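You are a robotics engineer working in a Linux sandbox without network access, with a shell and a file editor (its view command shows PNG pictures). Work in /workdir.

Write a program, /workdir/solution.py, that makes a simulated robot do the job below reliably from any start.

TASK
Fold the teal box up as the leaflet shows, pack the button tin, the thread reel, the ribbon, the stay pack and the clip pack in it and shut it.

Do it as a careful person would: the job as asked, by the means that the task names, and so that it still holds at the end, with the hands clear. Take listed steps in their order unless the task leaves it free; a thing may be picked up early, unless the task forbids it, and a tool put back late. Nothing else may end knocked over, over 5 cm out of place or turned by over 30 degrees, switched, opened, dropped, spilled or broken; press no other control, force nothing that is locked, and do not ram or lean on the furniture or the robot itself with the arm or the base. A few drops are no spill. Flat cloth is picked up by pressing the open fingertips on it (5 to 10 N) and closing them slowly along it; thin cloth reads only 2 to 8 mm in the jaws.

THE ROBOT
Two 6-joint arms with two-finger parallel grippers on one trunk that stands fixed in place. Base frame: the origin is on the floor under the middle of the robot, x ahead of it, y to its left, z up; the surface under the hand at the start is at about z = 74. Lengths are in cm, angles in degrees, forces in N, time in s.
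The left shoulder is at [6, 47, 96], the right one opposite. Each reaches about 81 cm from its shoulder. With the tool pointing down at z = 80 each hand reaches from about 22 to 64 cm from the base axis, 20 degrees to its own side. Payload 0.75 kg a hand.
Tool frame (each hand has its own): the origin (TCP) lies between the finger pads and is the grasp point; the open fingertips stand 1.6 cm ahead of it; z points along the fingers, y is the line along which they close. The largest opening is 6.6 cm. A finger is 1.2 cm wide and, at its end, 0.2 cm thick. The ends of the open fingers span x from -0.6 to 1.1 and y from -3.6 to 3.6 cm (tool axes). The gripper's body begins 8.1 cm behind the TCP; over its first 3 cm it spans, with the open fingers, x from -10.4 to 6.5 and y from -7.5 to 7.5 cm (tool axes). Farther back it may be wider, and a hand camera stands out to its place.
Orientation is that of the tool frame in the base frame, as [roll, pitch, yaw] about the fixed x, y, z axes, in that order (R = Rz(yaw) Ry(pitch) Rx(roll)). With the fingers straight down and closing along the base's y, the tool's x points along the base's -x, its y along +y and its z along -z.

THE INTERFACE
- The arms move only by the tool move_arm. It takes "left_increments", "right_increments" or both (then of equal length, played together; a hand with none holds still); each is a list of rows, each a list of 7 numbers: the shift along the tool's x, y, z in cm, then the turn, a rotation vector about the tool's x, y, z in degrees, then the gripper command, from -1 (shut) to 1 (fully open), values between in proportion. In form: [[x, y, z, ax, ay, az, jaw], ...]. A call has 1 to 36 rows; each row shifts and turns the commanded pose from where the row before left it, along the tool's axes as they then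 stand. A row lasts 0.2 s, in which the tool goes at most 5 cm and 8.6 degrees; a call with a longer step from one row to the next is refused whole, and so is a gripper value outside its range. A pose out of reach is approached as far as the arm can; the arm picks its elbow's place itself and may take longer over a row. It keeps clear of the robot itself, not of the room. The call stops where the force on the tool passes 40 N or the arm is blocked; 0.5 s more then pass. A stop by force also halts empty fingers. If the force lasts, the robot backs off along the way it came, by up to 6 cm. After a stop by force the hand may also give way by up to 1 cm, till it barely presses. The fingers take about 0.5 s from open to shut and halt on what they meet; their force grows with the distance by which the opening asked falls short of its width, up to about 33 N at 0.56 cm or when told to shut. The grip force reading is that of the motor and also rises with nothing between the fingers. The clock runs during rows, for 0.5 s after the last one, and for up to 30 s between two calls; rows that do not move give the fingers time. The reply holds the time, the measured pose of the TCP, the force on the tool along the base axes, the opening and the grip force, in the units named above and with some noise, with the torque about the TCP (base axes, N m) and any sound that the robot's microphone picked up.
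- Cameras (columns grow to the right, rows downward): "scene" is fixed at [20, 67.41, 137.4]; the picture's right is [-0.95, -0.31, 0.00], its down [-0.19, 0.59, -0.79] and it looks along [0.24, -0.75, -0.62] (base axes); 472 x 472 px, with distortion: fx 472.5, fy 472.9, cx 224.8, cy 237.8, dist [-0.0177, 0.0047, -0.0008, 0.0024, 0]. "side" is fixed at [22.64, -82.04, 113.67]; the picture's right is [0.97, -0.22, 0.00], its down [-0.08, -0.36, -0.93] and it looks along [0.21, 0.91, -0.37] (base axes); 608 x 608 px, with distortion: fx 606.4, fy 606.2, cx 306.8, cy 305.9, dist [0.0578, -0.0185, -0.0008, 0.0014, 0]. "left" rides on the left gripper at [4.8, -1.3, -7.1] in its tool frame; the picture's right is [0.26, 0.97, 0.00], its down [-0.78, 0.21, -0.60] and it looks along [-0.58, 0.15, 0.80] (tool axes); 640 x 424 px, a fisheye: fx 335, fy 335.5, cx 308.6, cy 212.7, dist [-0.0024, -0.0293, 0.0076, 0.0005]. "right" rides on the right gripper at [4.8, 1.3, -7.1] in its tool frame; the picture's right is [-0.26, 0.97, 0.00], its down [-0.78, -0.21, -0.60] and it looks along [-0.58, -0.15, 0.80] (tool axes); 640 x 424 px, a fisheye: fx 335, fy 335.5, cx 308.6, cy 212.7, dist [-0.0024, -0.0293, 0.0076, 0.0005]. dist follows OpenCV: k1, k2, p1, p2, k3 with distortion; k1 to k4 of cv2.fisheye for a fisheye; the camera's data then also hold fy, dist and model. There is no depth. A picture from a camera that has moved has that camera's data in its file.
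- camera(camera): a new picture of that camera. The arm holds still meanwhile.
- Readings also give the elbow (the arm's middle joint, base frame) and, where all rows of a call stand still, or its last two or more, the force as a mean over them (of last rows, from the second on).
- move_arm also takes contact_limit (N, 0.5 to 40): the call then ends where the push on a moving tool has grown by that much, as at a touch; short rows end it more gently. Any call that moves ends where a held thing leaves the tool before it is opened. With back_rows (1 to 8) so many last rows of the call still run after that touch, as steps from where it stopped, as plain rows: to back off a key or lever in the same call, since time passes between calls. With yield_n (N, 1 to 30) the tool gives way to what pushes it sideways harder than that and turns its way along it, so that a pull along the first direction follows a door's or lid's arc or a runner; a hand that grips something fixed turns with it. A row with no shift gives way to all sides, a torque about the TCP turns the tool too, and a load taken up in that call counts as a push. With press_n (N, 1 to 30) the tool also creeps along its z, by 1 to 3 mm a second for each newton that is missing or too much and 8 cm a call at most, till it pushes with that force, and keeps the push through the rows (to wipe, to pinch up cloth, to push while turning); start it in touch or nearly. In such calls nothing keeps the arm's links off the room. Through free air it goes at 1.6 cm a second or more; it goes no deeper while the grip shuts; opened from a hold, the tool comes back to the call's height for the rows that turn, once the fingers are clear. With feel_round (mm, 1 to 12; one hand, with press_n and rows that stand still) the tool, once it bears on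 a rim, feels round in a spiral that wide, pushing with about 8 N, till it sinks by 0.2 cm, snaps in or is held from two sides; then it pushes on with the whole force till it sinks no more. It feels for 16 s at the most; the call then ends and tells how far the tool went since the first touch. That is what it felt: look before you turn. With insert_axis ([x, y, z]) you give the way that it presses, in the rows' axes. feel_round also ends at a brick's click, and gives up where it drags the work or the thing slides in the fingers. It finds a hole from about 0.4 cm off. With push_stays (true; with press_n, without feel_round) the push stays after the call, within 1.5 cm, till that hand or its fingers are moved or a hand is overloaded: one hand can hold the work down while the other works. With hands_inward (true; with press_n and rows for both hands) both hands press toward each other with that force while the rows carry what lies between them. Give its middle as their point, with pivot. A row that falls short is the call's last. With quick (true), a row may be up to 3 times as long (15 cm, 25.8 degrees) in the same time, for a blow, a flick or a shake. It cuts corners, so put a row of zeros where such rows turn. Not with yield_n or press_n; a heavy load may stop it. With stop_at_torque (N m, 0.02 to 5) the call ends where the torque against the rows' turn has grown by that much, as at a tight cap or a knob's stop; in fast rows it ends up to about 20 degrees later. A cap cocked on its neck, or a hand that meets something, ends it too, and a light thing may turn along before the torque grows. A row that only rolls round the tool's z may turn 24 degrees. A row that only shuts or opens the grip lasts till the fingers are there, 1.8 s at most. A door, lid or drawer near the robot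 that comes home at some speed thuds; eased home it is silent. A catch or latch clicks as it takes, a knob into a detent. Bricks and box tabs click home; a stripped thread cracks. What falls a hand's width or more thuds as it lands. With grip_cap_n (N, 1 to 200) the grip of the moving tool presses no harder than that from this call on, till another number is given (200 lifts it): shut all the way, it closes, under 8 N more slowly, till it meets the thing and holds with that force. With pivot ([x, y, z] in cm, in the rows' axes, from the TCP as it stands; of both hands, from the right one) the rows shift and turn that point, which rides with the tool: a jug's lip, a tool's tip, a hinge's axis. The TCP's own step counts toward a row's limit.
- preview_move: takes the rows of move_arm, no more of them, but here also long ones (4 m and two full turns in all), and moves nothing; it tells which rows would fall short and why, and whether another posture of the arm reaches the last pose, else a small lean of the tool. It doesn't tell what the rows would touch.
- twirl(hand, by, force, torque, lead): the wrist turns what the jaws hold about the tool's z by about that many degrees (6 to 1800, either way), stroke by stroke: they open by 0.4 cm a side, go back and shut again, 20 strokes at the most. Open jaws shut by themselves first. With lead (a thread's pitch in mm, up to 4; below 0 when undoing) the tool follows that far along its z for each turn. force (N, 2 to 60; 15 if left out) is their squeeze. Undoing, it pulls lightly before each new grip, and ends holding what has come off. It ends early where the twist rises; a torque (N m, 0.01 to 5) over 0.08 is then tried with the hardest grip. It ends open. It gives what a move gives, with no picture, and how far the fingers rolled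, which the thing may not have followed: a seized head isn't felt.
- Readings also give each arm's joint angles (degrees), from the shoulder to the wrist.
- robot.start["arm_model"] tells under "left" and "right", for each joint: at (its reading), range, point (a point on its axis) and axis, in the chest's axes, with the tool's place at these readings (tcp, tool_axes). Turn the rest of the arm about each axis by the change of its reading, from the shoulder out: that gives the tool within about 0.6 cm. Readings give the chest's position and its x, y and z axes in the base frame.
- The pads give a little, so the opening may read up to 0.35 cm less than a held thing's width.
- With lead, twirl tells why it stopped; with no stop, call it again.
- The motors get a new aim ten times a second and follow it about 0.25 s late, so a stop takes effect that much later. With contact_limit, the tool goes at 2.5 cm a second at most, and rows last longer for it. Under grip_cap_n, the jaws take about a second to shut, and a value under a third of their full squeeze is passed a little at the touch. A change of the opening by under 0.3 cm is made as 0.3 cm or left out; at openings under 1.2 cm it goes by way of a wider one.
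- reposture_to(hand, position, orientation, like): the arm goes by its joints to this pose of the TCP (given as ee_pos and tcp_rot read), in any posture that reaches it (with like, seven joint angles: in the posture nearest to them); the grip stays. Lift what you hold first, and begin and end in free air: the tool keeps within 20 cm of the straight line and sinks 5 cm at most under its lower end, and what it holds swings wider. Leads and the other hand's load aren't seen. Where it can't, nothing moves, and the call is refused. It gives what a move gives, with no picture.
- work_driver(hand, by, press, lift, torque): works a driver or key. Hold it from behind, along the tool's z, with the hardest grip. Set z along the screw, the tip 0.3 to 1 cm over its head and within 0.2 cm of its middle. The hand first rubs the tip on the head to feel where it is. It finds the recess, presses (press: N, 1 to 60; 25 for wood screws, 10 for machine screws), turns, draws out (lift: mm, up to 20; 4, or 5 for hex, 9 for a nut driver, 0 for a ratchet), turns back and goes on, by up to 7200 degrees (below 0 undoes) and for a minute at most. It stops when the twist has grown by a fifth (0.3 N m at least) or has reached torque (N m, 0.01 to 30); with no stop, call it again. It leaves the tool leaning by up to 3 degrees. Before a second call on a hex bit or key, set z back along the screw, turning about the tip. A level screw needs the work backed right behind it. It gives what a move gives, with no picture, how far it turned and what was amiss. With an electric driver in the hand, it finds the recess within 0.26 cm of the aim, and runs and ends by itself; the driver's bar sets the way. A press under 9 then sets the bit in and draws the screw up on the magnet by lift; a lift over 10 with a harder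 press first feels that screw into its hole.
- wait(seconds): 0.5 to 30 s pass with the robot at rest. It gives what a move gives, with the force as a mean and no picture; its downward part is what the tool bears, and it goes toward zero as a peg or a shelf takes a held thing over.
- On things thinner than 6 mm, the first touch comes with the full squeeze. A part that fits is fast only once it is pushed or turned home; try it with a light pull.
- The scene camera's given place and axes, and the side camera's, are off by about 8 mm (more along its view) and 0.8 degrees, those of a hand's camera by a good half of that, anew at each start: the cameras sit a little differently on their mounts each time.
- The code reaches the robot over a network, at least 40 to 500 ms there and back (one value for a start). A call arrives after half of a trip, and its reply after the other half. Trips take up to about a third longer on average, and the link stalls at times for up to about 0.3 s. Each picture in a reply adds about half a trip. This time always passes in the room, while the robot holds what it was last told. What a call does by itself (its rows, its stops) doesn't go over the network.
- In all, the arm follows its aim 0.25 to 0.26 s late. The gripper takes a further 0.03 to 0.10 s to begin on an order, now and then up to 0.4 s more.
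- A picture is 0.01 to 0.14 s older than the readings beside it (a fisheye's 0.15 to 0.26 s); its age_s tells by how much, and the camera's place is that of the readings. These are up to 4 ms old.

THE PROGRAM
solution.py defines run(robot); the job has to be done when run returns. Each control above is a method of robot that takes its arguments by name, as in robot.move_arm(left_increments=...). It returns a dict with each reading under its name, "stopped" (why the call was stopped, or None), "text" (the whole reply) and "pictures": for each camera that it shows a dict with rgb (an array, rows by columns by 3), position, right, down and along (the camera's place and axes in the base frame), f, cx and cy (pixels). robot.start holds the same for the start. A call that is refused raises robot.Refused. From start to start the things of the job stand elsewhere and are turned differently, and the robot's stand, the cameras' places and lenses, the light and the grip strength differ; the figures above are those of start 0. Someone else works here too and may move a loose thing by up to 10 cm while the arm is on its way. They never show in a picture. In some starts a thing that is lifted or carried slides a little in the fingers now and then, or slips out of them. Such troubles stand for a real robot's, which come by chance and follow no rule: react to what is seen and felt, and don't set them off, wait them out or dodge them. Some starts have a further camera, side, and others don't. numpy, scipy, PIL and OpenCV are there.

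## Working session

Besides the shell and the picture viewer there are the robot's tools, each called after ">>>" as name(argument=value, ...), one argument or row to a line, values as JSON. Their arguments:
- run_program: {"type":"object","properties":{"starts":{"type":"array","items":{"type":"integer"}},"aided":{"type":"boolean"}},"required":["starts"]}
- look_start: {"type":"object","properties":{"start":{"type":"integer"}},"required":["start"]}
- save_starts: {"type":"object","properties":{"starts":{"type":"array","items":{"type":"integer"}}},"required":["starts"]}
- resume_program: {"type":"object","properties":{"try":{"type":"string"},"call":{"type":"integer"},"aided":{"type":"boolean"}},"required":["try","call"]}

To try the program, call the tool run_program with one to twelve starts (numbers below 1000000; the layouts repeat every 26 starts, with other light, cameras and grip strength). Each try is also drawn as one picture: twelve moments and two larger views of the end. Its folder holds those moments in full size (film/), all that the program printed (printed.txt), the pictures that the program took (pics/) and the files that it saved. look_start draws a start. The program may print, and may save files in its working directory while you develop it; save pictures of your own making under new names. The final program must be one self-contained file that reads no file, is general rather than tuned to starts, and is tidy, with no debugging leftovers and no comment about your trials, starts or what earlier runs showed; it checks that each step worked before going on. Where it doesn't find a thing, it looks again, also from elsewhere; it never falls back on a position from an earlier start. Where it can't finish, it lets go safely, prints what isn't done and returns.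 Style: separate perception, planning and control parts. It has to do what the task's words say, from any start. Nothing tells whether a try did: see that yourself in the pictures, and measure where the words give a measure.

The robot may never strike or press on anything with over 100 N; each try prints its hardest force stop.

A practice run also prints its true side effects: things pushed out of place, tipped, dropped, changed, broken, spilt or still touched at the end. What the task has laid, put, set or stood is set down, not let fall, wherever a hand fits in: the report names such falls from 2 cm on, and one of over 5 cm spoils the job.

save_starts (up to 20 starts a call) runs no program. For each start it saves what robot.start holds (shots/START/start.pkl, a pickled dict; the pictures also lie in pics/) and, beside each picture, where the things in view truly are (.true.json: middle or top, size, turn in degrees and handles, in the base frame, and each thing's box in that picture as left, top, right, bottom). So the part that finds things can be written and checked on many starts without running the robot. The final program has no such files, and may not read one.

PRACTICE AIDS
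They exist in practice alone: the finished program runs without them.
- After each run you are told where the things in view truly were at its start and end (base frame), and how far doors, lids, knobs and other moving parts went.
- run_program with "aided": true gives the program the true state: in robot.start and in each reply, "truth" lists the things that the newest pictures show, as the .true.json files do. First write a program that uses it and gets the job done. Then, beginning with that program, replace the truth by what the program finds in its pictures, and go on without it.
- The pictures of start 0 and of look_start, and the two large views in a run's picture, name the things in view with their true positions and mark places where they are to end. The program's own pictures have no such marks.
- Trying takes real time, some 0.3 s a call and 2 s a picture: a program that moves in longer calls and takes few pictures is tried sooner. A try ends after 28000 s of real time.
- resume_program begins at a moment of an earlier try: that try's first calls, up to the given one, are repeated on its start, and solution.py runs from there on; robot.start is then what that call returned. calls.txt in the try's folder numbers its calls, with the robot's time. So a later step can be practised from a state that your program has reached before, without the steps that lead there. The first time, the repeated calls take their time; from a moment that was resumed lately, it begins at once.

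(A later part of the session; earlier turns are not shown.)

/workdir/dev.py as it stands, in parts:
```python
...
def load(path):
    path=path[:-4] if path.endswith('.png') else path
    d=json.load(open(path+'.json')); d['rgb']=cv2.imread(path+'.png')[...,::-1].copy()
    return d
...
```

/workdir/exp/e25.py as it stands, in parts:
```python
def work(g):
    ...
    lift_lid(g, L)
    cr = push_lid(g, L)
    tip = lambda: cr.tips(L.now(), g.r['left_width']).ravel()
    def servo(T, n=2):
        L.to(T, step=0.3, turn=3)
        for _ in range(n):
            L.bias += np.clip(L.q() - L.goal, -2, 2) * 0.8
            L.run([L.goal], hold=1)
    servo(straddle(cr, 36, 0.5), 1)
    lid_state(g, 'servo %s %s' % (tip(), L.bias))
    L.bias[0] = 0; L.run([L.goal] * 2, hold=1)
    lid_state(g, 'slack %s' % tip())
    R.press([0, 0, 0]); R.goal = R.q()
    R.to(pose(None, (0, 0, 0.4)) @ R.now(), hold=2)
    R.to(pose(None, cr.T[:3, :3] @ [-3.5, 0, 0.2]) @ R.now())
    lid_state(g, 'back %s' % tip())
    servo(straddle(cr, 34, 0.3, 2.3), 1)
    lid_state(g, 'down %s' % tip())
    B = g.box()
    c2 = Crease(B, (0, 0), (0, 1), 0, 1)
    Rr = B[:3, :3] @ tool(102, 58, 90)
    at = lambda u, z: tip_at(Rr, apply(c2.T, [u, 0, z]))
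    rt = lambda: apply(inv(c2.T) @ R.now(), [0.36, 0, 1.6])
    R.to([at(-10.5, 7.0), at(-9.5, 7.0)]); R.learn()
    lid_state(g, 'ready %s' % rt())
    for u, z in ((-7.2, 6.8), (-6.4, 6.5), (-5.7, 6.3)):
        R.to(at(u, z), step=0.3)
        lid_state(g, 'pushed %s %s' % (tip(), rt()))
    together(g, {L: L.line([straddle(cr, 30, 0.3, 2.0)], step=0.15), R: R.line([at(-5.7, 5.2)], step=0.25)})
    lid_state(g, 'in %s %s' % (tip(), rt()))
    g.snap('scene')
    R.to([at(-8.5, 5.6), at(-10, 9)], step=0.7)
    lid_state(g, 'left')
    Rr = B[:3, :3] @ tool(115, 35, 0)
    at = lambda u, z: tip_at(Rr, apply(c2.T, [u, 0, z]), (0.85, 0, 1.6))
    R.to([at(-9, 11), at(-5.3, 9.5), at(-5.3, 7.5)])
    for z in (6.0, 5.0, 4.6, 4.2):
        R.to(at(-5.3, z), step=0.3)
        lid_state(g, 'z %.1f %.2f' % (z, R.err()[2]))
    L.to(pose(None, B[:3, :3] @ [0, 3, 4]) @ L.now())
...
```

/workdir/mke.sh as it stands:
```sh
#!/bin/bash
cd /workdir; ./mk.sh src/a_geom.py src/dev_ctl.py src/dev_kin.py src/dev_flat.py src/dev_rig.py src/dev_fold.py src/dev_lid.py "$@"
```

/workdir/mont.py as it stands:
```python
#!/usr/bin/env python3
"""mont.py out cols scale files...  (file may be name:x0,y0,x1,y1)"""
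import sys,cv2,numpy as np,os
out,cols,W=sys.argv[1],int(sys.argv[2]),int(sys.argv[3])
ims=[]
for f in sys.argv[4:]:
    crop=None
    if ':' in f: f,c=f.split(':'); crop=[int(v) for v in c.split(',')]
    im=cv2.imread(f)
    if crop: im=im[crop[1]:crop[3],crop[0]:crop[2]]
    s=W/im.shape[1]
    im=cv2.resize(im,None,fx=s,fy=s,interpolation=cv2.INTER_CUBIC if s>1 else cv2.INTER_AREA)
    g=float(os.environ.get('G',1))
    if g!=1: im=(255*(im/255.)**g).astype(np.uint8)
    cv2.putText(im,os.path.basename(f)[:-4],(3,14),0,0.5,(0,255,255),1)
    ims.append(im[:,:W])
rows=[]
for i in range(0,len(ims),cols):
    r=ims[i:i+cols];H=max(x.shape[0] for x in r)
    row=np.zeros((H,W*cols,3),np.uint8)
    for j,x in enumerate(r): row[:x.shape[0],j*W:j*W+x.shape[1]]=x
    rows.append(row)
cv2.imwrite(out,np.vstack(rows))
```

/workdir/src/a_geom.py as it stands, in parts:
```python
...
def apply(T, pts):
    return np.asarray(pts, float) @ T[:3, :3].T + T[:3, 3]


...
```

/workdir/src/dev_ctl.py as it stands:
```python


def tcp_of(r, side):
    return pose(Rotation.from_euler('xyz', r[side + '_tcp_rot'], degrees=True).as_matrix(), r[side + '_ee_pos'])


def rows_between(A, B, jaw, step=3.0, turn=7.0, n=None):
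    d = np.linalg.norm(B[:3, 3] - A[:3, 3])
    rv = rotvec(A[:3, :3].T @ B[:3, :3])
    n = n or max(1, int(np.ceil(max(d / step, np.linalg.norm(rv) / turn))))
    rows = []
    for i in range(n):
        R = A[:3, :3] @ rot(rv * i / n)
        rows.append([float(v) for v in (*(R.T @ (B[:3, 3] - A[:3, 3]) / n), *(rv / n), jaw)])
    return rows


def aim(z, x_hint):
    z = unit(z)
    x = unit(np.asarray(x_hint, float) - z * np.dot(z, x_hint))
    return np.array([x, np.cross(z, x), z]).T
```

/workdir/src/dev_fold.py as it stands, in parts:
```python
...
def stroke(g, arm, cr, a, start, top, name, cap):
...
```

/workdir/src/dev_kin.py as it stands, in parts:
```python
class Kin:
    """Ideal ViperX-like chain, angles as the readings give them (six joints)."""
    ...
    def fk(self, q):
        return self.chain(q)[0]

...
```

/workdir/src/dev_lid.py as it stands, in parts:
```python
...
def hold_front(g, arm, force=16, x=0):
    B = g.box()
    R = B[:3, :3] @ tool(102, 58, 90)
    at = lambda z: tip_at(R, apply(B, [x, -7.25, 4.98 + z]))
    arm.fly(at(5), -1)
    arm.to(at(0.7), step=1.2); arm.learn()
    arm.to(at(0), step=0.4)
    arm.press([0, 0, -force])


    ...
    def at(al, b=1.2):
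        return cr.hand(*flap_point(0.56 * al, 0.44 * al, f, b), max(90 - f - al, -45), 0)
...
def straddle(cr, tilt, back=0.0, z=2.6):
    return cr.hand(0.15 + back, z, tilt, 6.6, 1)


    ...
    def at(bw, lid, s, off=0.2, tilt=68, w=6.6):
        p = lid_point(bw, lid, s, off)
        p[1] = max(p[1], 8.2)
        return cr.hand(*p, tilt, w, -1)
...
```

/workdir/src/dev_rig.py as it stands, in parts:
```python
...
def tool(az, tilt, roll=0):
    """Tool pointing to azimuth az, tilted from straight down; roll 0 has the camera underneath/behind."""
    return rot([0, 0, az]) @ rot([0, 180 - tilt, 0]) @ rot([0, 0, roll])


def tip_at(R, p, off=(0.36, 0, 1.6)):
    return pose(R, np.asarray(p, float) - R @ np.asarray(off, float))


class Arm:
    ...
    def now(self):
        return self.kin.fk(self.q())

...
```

>>> resume_program(
  try="050_start1",
  call=312,
  aided=true,
)

```text
start 1: the program ran to its end; ended at 748 s after 44 calls; force stops 0; side effects: none; picture: runs/056_start1/film.png
truly, at the start (base frame, cm): teal box middle [39.9, 4.3, 74.1], turned -2.0 degrees; button tin middle [37.5, -25.6, 75.9], turned -111.0 degrees; teal box inside top [39.9, 4.5, 74.3], turned -2.0 degrees; thread reel middle [34.4, -33.7, 76.3], turned -111.0 degrees; ribbon middle [45.5, -28.7, 75.7], turned -111.0 degrees; stay pack middle [42.6, -36.6, 75.8], turned -21.0 degrees; clip pack middle [52.6, -33.8, 75.9], turned -111.0 degrees; teal box left front ear middle [27.6, -5.4, 74.1], turned to -0.0 degrees (shut 90.0, open 0.0); teal box left side middle [28.0, 4.7, 74.1], turned to 0.0 degrees (shut 90.0, open 0.0); teal box front wall middle [39.5, -5.6, 74.1], turned to -0.0 degrees (shut 90.0, open 0.0); teal box wall top middle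 [39.4, -8.2, 74.1], turned to -0.0 degrees (shut 90.0, open 0.0); teal box inner wall middle [39.3, -10.7, 74.1], turned to 0.0 degrees (shut 90.0, open 0.0); teal box left back ear middle [28.3, 14.6, 74.1], turned to 0.0 degrees (shut 90.0, open 0.0); trim board middle [44.0, -32.6, 74.4], turned -111.0 degrees; teal box back wall middle [40.2, 14.2, 74.1], turned to -0.0 degrees (shut 90.0, open 0.0); teal box right front ear middle [51.4, -6.3, 74.1], turned to -0.0 degrees (shut 90.0, open 0.0)
truly, at the end (base frame, cm): teal box middle [34.2, -1.4, 74.1], turned -11.0 degrees; button tin middle [37.5, -25.6, 75.9], turned -111.0 degrees; teal box inside top [34.3, -1.2, 74.3], turned -11.0 degrees; thread reel middle [34.4, -33.7, 76.3], turned -111.0 degrees; ribbon middle [45.5, -28.7, 75.7], turned -111.0 degrees; stay pack middle [42.6, -36.6, 75.8], turned -21.0 degrees; clip pack middle [52.6, -33.8, 75.9], turned -111.0 degrees; teal box lid middle [36.4, 9.0, 84.8], turned to 38.8 degrees (shut 90.0, open 0.0); teal box back wall middle [36.0, 7.5, 75.9], turned to 50.2 degrees (shut 90.0, open 0.0); teal box lid flap middle [36.0, 7.5, 92.7], turned to 65.0 degrees (shut 90.0, open 0.0); teal box wall top middle [32.8, -8.6, 78.7], turned to 80.6 degrees (shut 90.0, open 0.0); teal box right lid wing middle [44.9, 5.6, 85.1], turned to 93.9 degrees (shut 90.0, open 0.0); teal box right back ear middle [42.7, 4.5, 76.4], turned to 86.2 degrees (shut 90.0, open 0.0); teal box left lid wing middle [27.0, 9.2, 85.1], turned to 91.1 degrees (shut 90.0, open 0.0); teal box inner wall middle [32.9, -8.3, 76.6], turned to 98.4 degrees (shut 90.0, open 0.0); teal box front wall middle [32.7, -8.9, 76.4], turned to 89.4 degrees (shut 90.0, open 0.0)
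truly, parts that move: teal box left front ear turns from 90 (shut) to 0 (open) degrees: -0 at the start, -0 to -0 on the way, -0 at the end; teal box left side turns from 90 (shut) to 0 (open) degrees: 0 at the start, 0 to 89.2 on the way, 89.2 at the end; teal box front wall turns from 90 (shut) to 0 (open) degrees: -0 at the start, -0 to 90.7 on the way, 89.4 at the end; teal box wall top turns from 90 (shut) to 0 (open) degrees: -0 at the start, -0 to 90 on the way, 80.6 at the end; teal box inner wall turns from 90 (shut) to 0 (open) degrees: 0 at the start, 0 to 98.4 on the way, 98.4 at the end; teal box left back ear turns from 90 (shut) to 0 (open) degrees: 0 at the start, 0 to 90.1 on the way, 86.2 at the end; teal box back wall turns from 90 (shut) to 0 (open) degrees: -0 at the start, -0.6 to 90.6 on the way, 50.2 at the end; teal box right front ear turns from 90 (shut) to 0 (open) degrees: -0 at the start, -0 to -0 on the way, -0 at the end
grip 0.20 BW/L/F -0.6 0.1 65.9 W 91.3 94.1 E 83.9 84.4 S 89.0 89.0 | 36.4 6.7 74.2 -17.0 0 669.4
rest BW/L/F -0.6 -0.4 67.4 W 91.3 94.1 E 83.9 85.3 S 89.2 89.2 | 36.4 6.6 74.2 -18.0 0 683.8
under BW/L/F -0.6 0.4 69.0 W 91.3 94.1 E 83.9 85.3 S 89.2 89.2 | 36.4 6.6 74.2 -18.0 0 690.7
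straddle BW/L/F 90.6 18.0 69.0 W 91.3 94.1 E 90.1 90.1 S 89.2 89.2 | 36.4 6.6 74.2 -18.0 0 697.5
servo [ 0.56  2.98 -4.75  6.84] [-0.91 -0.07 -0.41 -0.21  0.06  0.07] BW/L/F 90.6 66.2 67.4 W 91.3 94.1 E 90.1 90.1 S 89.2 89.2 | 36.4 6.6 74.1 -18.0 0 701.8
slack [ 0.56  2.97 -4.78  6.85] BW/L/F 90.6 66.1 67.4 W 91.3 94.1 E 90.1 90.1 S 89.2 89.2 | 36.4 6.6 74.1 -18.0 0 703.1
back [ 0.3   3.06 -5.03  6.95] BW/L/F 80.8 58.3 67.3 W 91.3 94.1 E 88.8 88.8 S 89.2 89.2 | 35.2 3.4 74.2 -17.0 1 707.0
down [ 0.27  2.63 -5.2   6.33] BW/L/F 83.5 64.0 67.3 W 91.3 94.1 E 89.0 89.0 S 89.2 89.2 | 35.2 3.4 74.3 -17.0 1 709.2
ready [-9.79 -0.14  6.64] BW/L/F 71.4 42.2 67.3 W 91.3 94.1 E 88.1 88.1 S 89.2 89.2 | 34.3 0.3 75.1 -17.0 7 710.9
pushed [ 0.7   2.31 -4.76  5.95] [-7.36 -0.16  6.59] BW/L/F 90.5 47.9 67.3 W 91.3 94.1 E 90.0 90.0 S 89.2 89.2 | 35.0 2.5 75.1 -17.0 7 713.3
pushed [ 1.08  2.31 -4.36  5.92] [-6.59 -0.36  6.27] BW/L/F 90.6 55.8 67.3 W 91.3 94.1 E 90.1 90.1 S 89.2 89.2 | 35.5 3.3 74.9 -17.0 6 714.6
pushed [ 1.23  2.31 -4.22  5.92] [-6.05 -0.41  5.96] BW/L/F 90.6 62.0 67.3 W 91.3 94.1 E 90.1 90.1 S 89.2 89.2 | 35.7 3.9 74.7 -17.0 4 716.0
in [ 1.16  2.21 -4.54  5.53] [-6.15 -0.43  4.84] BW/L/F 90.6 68.7 70.5 W 91.3 94.1 E 90.1 90.1 S 89.2 89.2 | 35.8 4.2 74.1 -17.0 0 717.8
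left BW/L/F 70.1 44.4 70.5 W 91.3 94.0 E 88.0 88.0 S 89.2 89.2 | 34.0 -0.6 76.2 -17.0 15 721.1
z 6.0 0.08 BW/L/F 53.8 38.8 70.5 W 91.3 93.9 E 86.6 86.6 S 89.2 89.2 | 34.2 -1.4 74.1 -11.0 0 728.2
z 5.0 0.19 BW/L/F 53.8 38.8 70.5 W 91.3 93.9 E 86.6 86.6 S 89.2 89.2 | 34.2 -1.4 74.1 -11.0 0 729.7
z 4.6 0.04 BW/L/F 53.8 38.8 70.5 W 91.3 93.9 E 86.6 86.6 S 89.2 89.2 | 34.2 -1.4 74.2 -11.0 0 730.9
z 4.2 -0.00 BW/L/F 53.8 38.8 70.5 W 91.3 93.9 E 86.6 86.6 S 89.2 89.2 | 34.2 -1.4 74.2 -11.0 0 732.0
L off BW/L/F 50.2 38.8 70.5 W 91.3 93.9 E 86.2 86.6 S 89.2 89.2 | 34.2 -1.4 74.1 -11.0 0 733.8
R off BW/L/F 50.2 38.8 65.0 W 91.1 93.9 E 86.2 86.2 S 89.2 89.2 | 34.2 -1.4 74.1 -11.0 0 736.9
end BW/L/F 50.2 38.8 65.0 W 91.1 93.9 E 86.2 86.2 S 89.2 89.2 | 34.2 -1.4 74.1 -11.0 0 747.6
```

```bash
cd /workdir
python - <<'E'
s=open('src/dev_lid.py').read()
s=s.replace("R = B[:3, :3] @ tool(102, 58, 90)\n    at = lambda z: tip_at(R, apply(B, [x, -7.25, 4.98 + z]))","R = B[:3, :3] @ tool(110, 55, 0)\n    at = lambda z: tip_at(R, apply(B, [x, -7.35, 4.78 + z]), (0.85, 0, 1.6))")
open('src/dev_lid.py','w').write(s)
s=open('exp/e25.py').read()
s=s.replace("tool(102, 58, 90)\n    at = lambda u, z: tip_at(Rr, apply(c2.T, [u, 0, z]))","tool(110, 55, 0)\n    at = lambda u, z: tip_at(Rr, apply(c2.T, [u, 0, z]), (-0.13, 0, 1.6))")
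s=s.replace("[0.36, 0, 1.6])","[-0.13, 0, 1.6])").replace("(0, 0, 0.4)) @ R.now()","(0, 0, 0.6)) @ R.now()").replace("straddle(cr, 36, 0.5)","straddle(cr, 38, 0.5)")
s=s.replace("straddle(cr, 34, 0.3, 2.3)","straddle(cr, 34, 0.4, 2.4)").replace("at(-5.7, 5.2)","at(-5.5, 5.8)").replace("(-5.7, 6.3)","(-5.5, 6.6)").replace("(-6.4, 6.5)","(-6.3, 6.7)")
s=s.replace("straddle(cr, 30, 0.3, 2.0)","straddle(cr, 30, 0.3, 1.9)").replace("at(-8.5, 5.6)","at(-8.5, 6.5)")
open('exp/e25.py','w').write(s)
E
./mke.sh exp/e25.py
```

```text
(no output)
```

>>> resume_program(
  try="050_start1",
  call=312,
  aided=true,
)

```text
start 1: the program ran to its end; ended at 744 s after 44 calls; force stops 0; side effects: none; picture: runs/057_start1/film.png
truly, at the start (base frame, cm): teal box middle [39.9, 4.3, 74.1], turned -2.0 degrees; button tin middle [37.5, -25.6, 75.9], turned -111.0 degrees; teal box inside top [39.9, 4.5, 74.3], turned -2.0 degrees; thread reel middle [34.4, -33.7, 76.3], turned -111.0 degrees; ribbon middle [45.5, -28.7, 75.7], turned -111.0 degrees; stay pack middle [42.6, -36.6, 75.8], turned -21.0 degrees; clip pack middle [52.6, -33.8, 75.9], turned -111.0 degrees; teal box left front ear middle [27.6, -5.4, 74.1], turned to -0.0 degrees (shut 90.0, open 0.0); teal box left side middle [28.0, 4.7, 74.1], turned to 0.0 degrees (shut 90.0, open 0.0); teal box front wall middle [39.5, -5.6, 74.1], turned to -0.0 degrees (shut 90.0, open 0.0); teal box wall top middle [39.4, -8.2, 74.1], turned to -0.0 degrees (shut 90.0, open 0.0); teal box inner wall middle [39.3, -10.7, 74.1], turned to 0.0 degrees (shut 90.0, open 0.0); teal box left back ear middle [28.3, 14.6, 74.1], turned to 0.0 degrees (shut 90.0, open 0.0); trim board middle [44.0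, -32.6, 74.4], turned -111.0 degrees; teal box back wall middle [40.2, 14.2, 74.1], turned to -0.0 degrees (shut 90.0, open 0.0); teal box right front ear middle [51.4, -6.3, 74.1], turned to -0.0 degrees (shut 90.0, open 0.0)
truly, at the end (base frame, cm): teal box middle [36.3, 7.2, 74.1], turned -18.0 degrees; button tin middle [37.5, -25.6, 75.9], turned -111.0 degrees; teal box inside top [36.4, 7.4, 74.3], turned -18.0 degrees; thread reel middle [34.4, -33.7, 76.3], turned -111.0 degrees; ribbon middle [45.5, -28.7, 75.7], turned -111.0 degrees; stay pack middle [42.6, -36.6, 75.8], turned -21.0 degrees; clip pack middle [52.6, -33.8, 75.9], turned -111.0 degrees; teal box back wall middle [38.7, 14.6, 76.4], turned to 87.4 degrees (shut 90.0, open 0.0); teal box right back ear middle [45.3, 12.1, 76.4], turned to 89.5 degrees (shut 90.0, open 0.0); teal box lid middle [36.5, 7.9, 78.3], turned to 95.2 degrees (shut 90.0, open 0.0); teal box wall top middle [34.1, 0.2, 78.7], turned to 82.8 degrees (shut 90.0, open 0.0); teal box left back ear middle [31.8, 16.4, 76.4], turned to 89.5 degrees (shut 90.0, open 0.0); teal box inner wall middle [34.2, 0.6, 76.5], turned to 96.3 degrees (shut 90.0, open 0.0); teal box front wall middle [34.0, -0.1, 76.4], turned to 89.4 degrees (shut 90.0, open 0.0); teal box lid flap middle [34.4, 1.0, 76.2], turned to 84.4 degrees (shut 90.0, open 0.0); teal box right lid wing middle [45.2, 4.9, 76.6], turned to 93.5 degrees (shut 90.0, open 0.0)
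truly, parts that move: teal box left front ear turns from 90 (shut) to 0 (open) degrees: -0 at the start, -0 to -0 on the way, -0 at the end; teal box left side turns from 90 (shut) to 0 (open) degrees: 0 at the start, 0 to 89 on the way, 88.9 at the end; teal box front wall turns from 90 (shut) to 0 (open) degrees: -0 at the start, -0 to 90.6 on the way, 89.4 at the end; teal box wall top turns from 90 (shut) to 0 (open) degrees: -0 at the start, -0 to 82.8 on the way, 82.8 at the end; teal box inner wall turns from 90 (shut) to 0 (open) degrees: 0 at the start, 0 to 96.5 on the way, 96.3 at the end; teal box left back ear turns from 90 (shut) to 0 (open) degrees: 0 at the start, 0 to 90.1 on the way, 89.5 at the end; teal box back wall turns from 90 (shut) to 0 (open) degrees: -0 at the start, -0 to 90.6 on the way, 87.4 at the end; teal box right front ear turns from 90 (shut) to 0 (open) degrees: -0 at the start, -0 to -0 on the way, -0 at the end
grip 0.20 BW/L/F -0.0 -0.0 66.3 W 91.3 94.1 E 83.9 84.4 S 89.0 88.8 | 36.5 6.7 74.1 -18.0 0 668.9
rest BW/L/F -0.0 -0.3 67.4 W 91.3 94.1 E 83.9 85.3 S 89.0 88.8 | 36.5 6.8 74.2 -18.0 0 683.3
under BW/L/F -0.0 0.1 69.1 W 91.3 94.1 E 83.9 85.3 S 89.0 88.8 | 36.5 6.8 74.2 -18.0 0 690.3
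straddle BW/L/F 90.6 16.2 69.1 W 91.3 94.1 E 90.1 90.1 S 89.0 88.9 | 36.5 6.8 74.3 -18.0 1 697.1
servo [ 0.63  2.89 -4.57  6.92] [-1.12 -0.11 -0.17  0.    0.05 -0.1 ] BW/L/F 90.6 64.7 67.4 W 91.3 94.1 E 90.1 90.1 S 89.0 88.9 | 36.5 6.8 74.1 -18.0 0 701.0
slack [ 0.63  2.88 -4.59  6.92] BW/L/F 90.5 64.7 67.4 W 91.3 94.1 E 90.0 90.0 S 89.0 88.9 | 36.5 6.8 74.1 -18.0 0 702.4
back [ 0.62  2.92 -4.6   6.96] BW/L/F 90.5 64.1 67.3 W 91.3 94.1 E 90.0 90.0 S 89.0 88.9 | 36.5 6.8 74.1 -18.0 0 706.2
down [ 0.65  2.67 -4.83  6.35] BW/L/F 90.5 71.5 67.3 W 91.3 94.1 E 90.0 90.0 S 89.0 88.9 | 36.5 6.8 74.1 -18.0 0 708.5
ready [-9.48 -0.02  6.95] BW/L/F 90.5 71.4 67.3 W 91.3 94.1 E 90.0 90.0 S 89.0 88.9 | 36.5 6.8 74.1 -18.0 0 709.6
pushed [ 0.65  2.69 -4.83  6.37] [-7.39 -0.08  6.61] BW/L/F 90.5 71.3 82.2 W 91.3 94.1 E 90.0 90.0 S 89.0 88.9 | 36.5 6.8 74.1 -18.0 0 712.0
pushed [ 0.68  2.67 -4.81  6.34] [-6.36 -0.17  6.63] BW/L/F 89.5 74.7 85.7 W 91.3 94.1 E 89.5 89.5 S 89.0 88.9 | 36.7 7.3 74.1 -17.0 0 713.5
pushed [ 0.85  2.67 -4.64  6.33] [-5.74 -0.28  6.43] BW/L/F 86.7 77.9 96.7 W 91.3 94.1 E 89.3 89.3 S 89.0 88.9 | 36.7 7.4 74.1 -18.0 0 714.9
in [ 1.03  1.84 -4.68  5.15] [-5.48 -0.25  5.79] BW/L/F 87.2 89.1 89.5 W 91.3 93.5 E 89.3 89.3 S 89.0 88.9 | 36.8 7.6 74.1 -17.0 0 716.6
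left BW/L/F 87.2 90.0 88.9 W 91.3 93.5 E 89.3 89.3 S 89.0 88.9 | 36.3 7.2 74.1 -18.0 0 719.8
z 6.0 -0.15 BW/L/F 87.2 90.1 88.8 W 91.3 93.5 E 89.3 89.3 S 89.0 88.9 | 36.3 7.2 74.1 -18.0 0 724.4
z 5.0 0.07 BW/L/F 87.1 92.3 87.2 W 91.3 93.5 E 89.4 89.3 S 89.0 89.0 | 36.3 7.3 74.1 -18.0 0 726.0
z 4.6 0.01 BW/L/F 87.7 93.6 86.1 W 91.3 93.5 E 90.0 90.0 S 89.0 89.3 | 36.3 7.3 74.1 -18.0 0 727.1
z 4.2 0.09 BW/L/F 87.4 95.2 84.4 W 91.3 93.5 E 89.6 89.6 S 89.0 89.6 | 36.3 7.3 74.1 -18.0 0 728.3
L off BW/L/F 87.4 95.3 84.4 W 91.3 93.5 E 89.5 89.5 S 89.0 89.7 | 36.3 7.3 74.1 -18.0 0 729.9
R off BW/L/F 87.4 95.2 84.4 W 90.9 93.5 E 89.5 89.5 S 89.0 89.7 | 36.3 7.2 74.1 -18.0 0 733.0
end BW/L/F 87.4 95.2 84.4 W 90.9 93.5 E 89.5 89.5 S 89.0 89.7 | 36.3 7.2 74.1 -18.0 0 743.7
```

```bash
cd /workdir
ls runs/03[6-9]*/pics runs/04[0-8]*/pics | grep -E "left.png|right.png|:" | tr '\n' ' '; python - <<'E'
import pickle,numpy as np,json
for f in 'a_geom dev_ctl dev_kin'.split(): exec(open('src/%s.py'%f).read())
for s in range(0,26):
    r=pickle.load(open('shots/%d/start.pkl'%s,'rb'))
    e=[np.linalg.norm(Kin(a).fk(np.delete(r[a+'_joint angles'],2))[:3,3]-r[a+'_ee_pos']) for a in ('left','right')]
    t=json.load(open('shots/%d/pics/000_scene.true.json'%s)); t=t['things'] if isinstance(t,dict) else t
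    b=[x for x in t if x['name']=='teal box']
    print(s,np.round(e,2),r['chest position'],b[0]['centre'][2] if b else None,b[0].get('size') if b else '', 'side' in r['pictures'],end=' | ')
E
```

```text
runs/038_start1/pics: 170_right.png 221_right.png runs/039_start1/pics: 224_right.png runs/040_start1/pics: 226_right.png 240_right.png runs/041_start1/pics: 227_right.png runs/042_start1/pics: 227_right.png runs/043_start1/pics: 227_right.png 233_left.png 235_left.png runs/044_start1/pics: 227_right.png 234_left.png 236_left.png runs/046_start1/pics: 057_left.png 060_left.png runs/047_start1/pics: 227_right.png 0 [0.03 0.09] [-0.02, -0.0, 96.0] 74.1 [19.3, 15.3, 0.3] True | 1 [0.09 0.04] [-0.01, -0.01, 96.0] 74.1 [19.3, 15.3, 0.3] True | 2 [0.05 0.04] [-0.02, 0.0, 96.01] 74.1 [19.3, 15.3, 0.3] True | 3 [0.06 0.06] [-0.02, 0.0, 95.99] 74.1 [19.3, 15.3, 0.3] True | 4 [0.1  0.08] [0.03, -0.02, 95.99] 74.1 [19.3, 15.3, 0.3] True | 5 [0.06 0.03] [-0.01, 0.01, 96.0] 74.1 [19.3, 15.3, 0.3] True | 6 [0.08 0.04] [0.01, -0.01, 95.99] 74.1 [19.3, 15.3, 0.3] True | 7 [0.06 0.1 ] [-0.02, 0.01, 96.01] 74.1 [19.3, 15.3, 0.3] True | 8 [0.07 0.05] [0.02, 0.01, 96.01] 74.1 [19.3, 15.3, 0.3] True | 9 [0.03 0.03] [-0.01, 0.01, 96.02] 74.1 [19.3, 15.3, 0.3] True | 10 [0.05 0.03] [-0.01, -0.01, 96.0] 74.1 [19.3, 15.3, 0.3] True | 11 [0.09 0.07] [-0.01, -0.0, 96.01] 74.1 [19.3, 15.3, 0.3] True | 12 [0.05 0.08] [-0.0, -0.01, 95.99] 74.1 [19.3, 15.3, 0.3] True | 13 [0.06 0.05] [-0.0, 0.02, 96.01] 74.1 [19.3, 15.3, 0.3] True | 14 [0.1  0.05] [-0.02, -0.0, 95.99] 74.1 [19.3, 15.3, 0.3] True | 15 [0.13 0.06] [0.01, 0.0, 96.0] 74.1 [19.3, 15.3, 0.3] True | 16 [0.06 0.06] [-0.01, 0.0, 95.99] 74.1 [19.3, 15.3, 0.3] True | 17 [0.07 0.06] [-0.02, 0.01, 96.0] 74.1 [19.3, 15.3, 0.3] True | 18 [0.08 0.06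] [0.01, 0.01, 95.99] 74.1 [19.3, 15.3, 0.3] True | 19 [0.05 0.08] [0.0, 0.0, 95.99] 74.1 [19.3, 15.3, 0.3] True | 20 [0.07 0.05] [0.02, 0.0, 95.98] 74.1 [19.3, 15.3, 0.3] True | 21 [0.06 0.04] [-0.03, 0.01, 96.0] 74.1 [19.3, 15.3, 0.3] True | 22 [0.12 0.06] [0.01, 0.01, 96.0] 74.1 [19.3, 15.3, 0.3] True | 23 [0.05 0.07] [0.01, -0.01, 96.0] 74.1 [19.3, 15.3, 0.3] True | 24 [0.06 0.04] [-0.0, 0.0, 95.99] 74.1 [19.3, 15.3, 0.3] True | 25 [0.11 0.03] [-0.01, -0.01, 95.99] 74.1 [19.3, 15.3, 0.3] True | 
```

```bash
cd /workdir; G=0.7 ./mont.py v/a.png 2 640 runs/038_start1/pics/170_right.png runs/043_start1/pics/233_left.png runs/046_start1/pics/057_left.png runs/044_start1/pics/236_left.png
```

```text
(no output)
```

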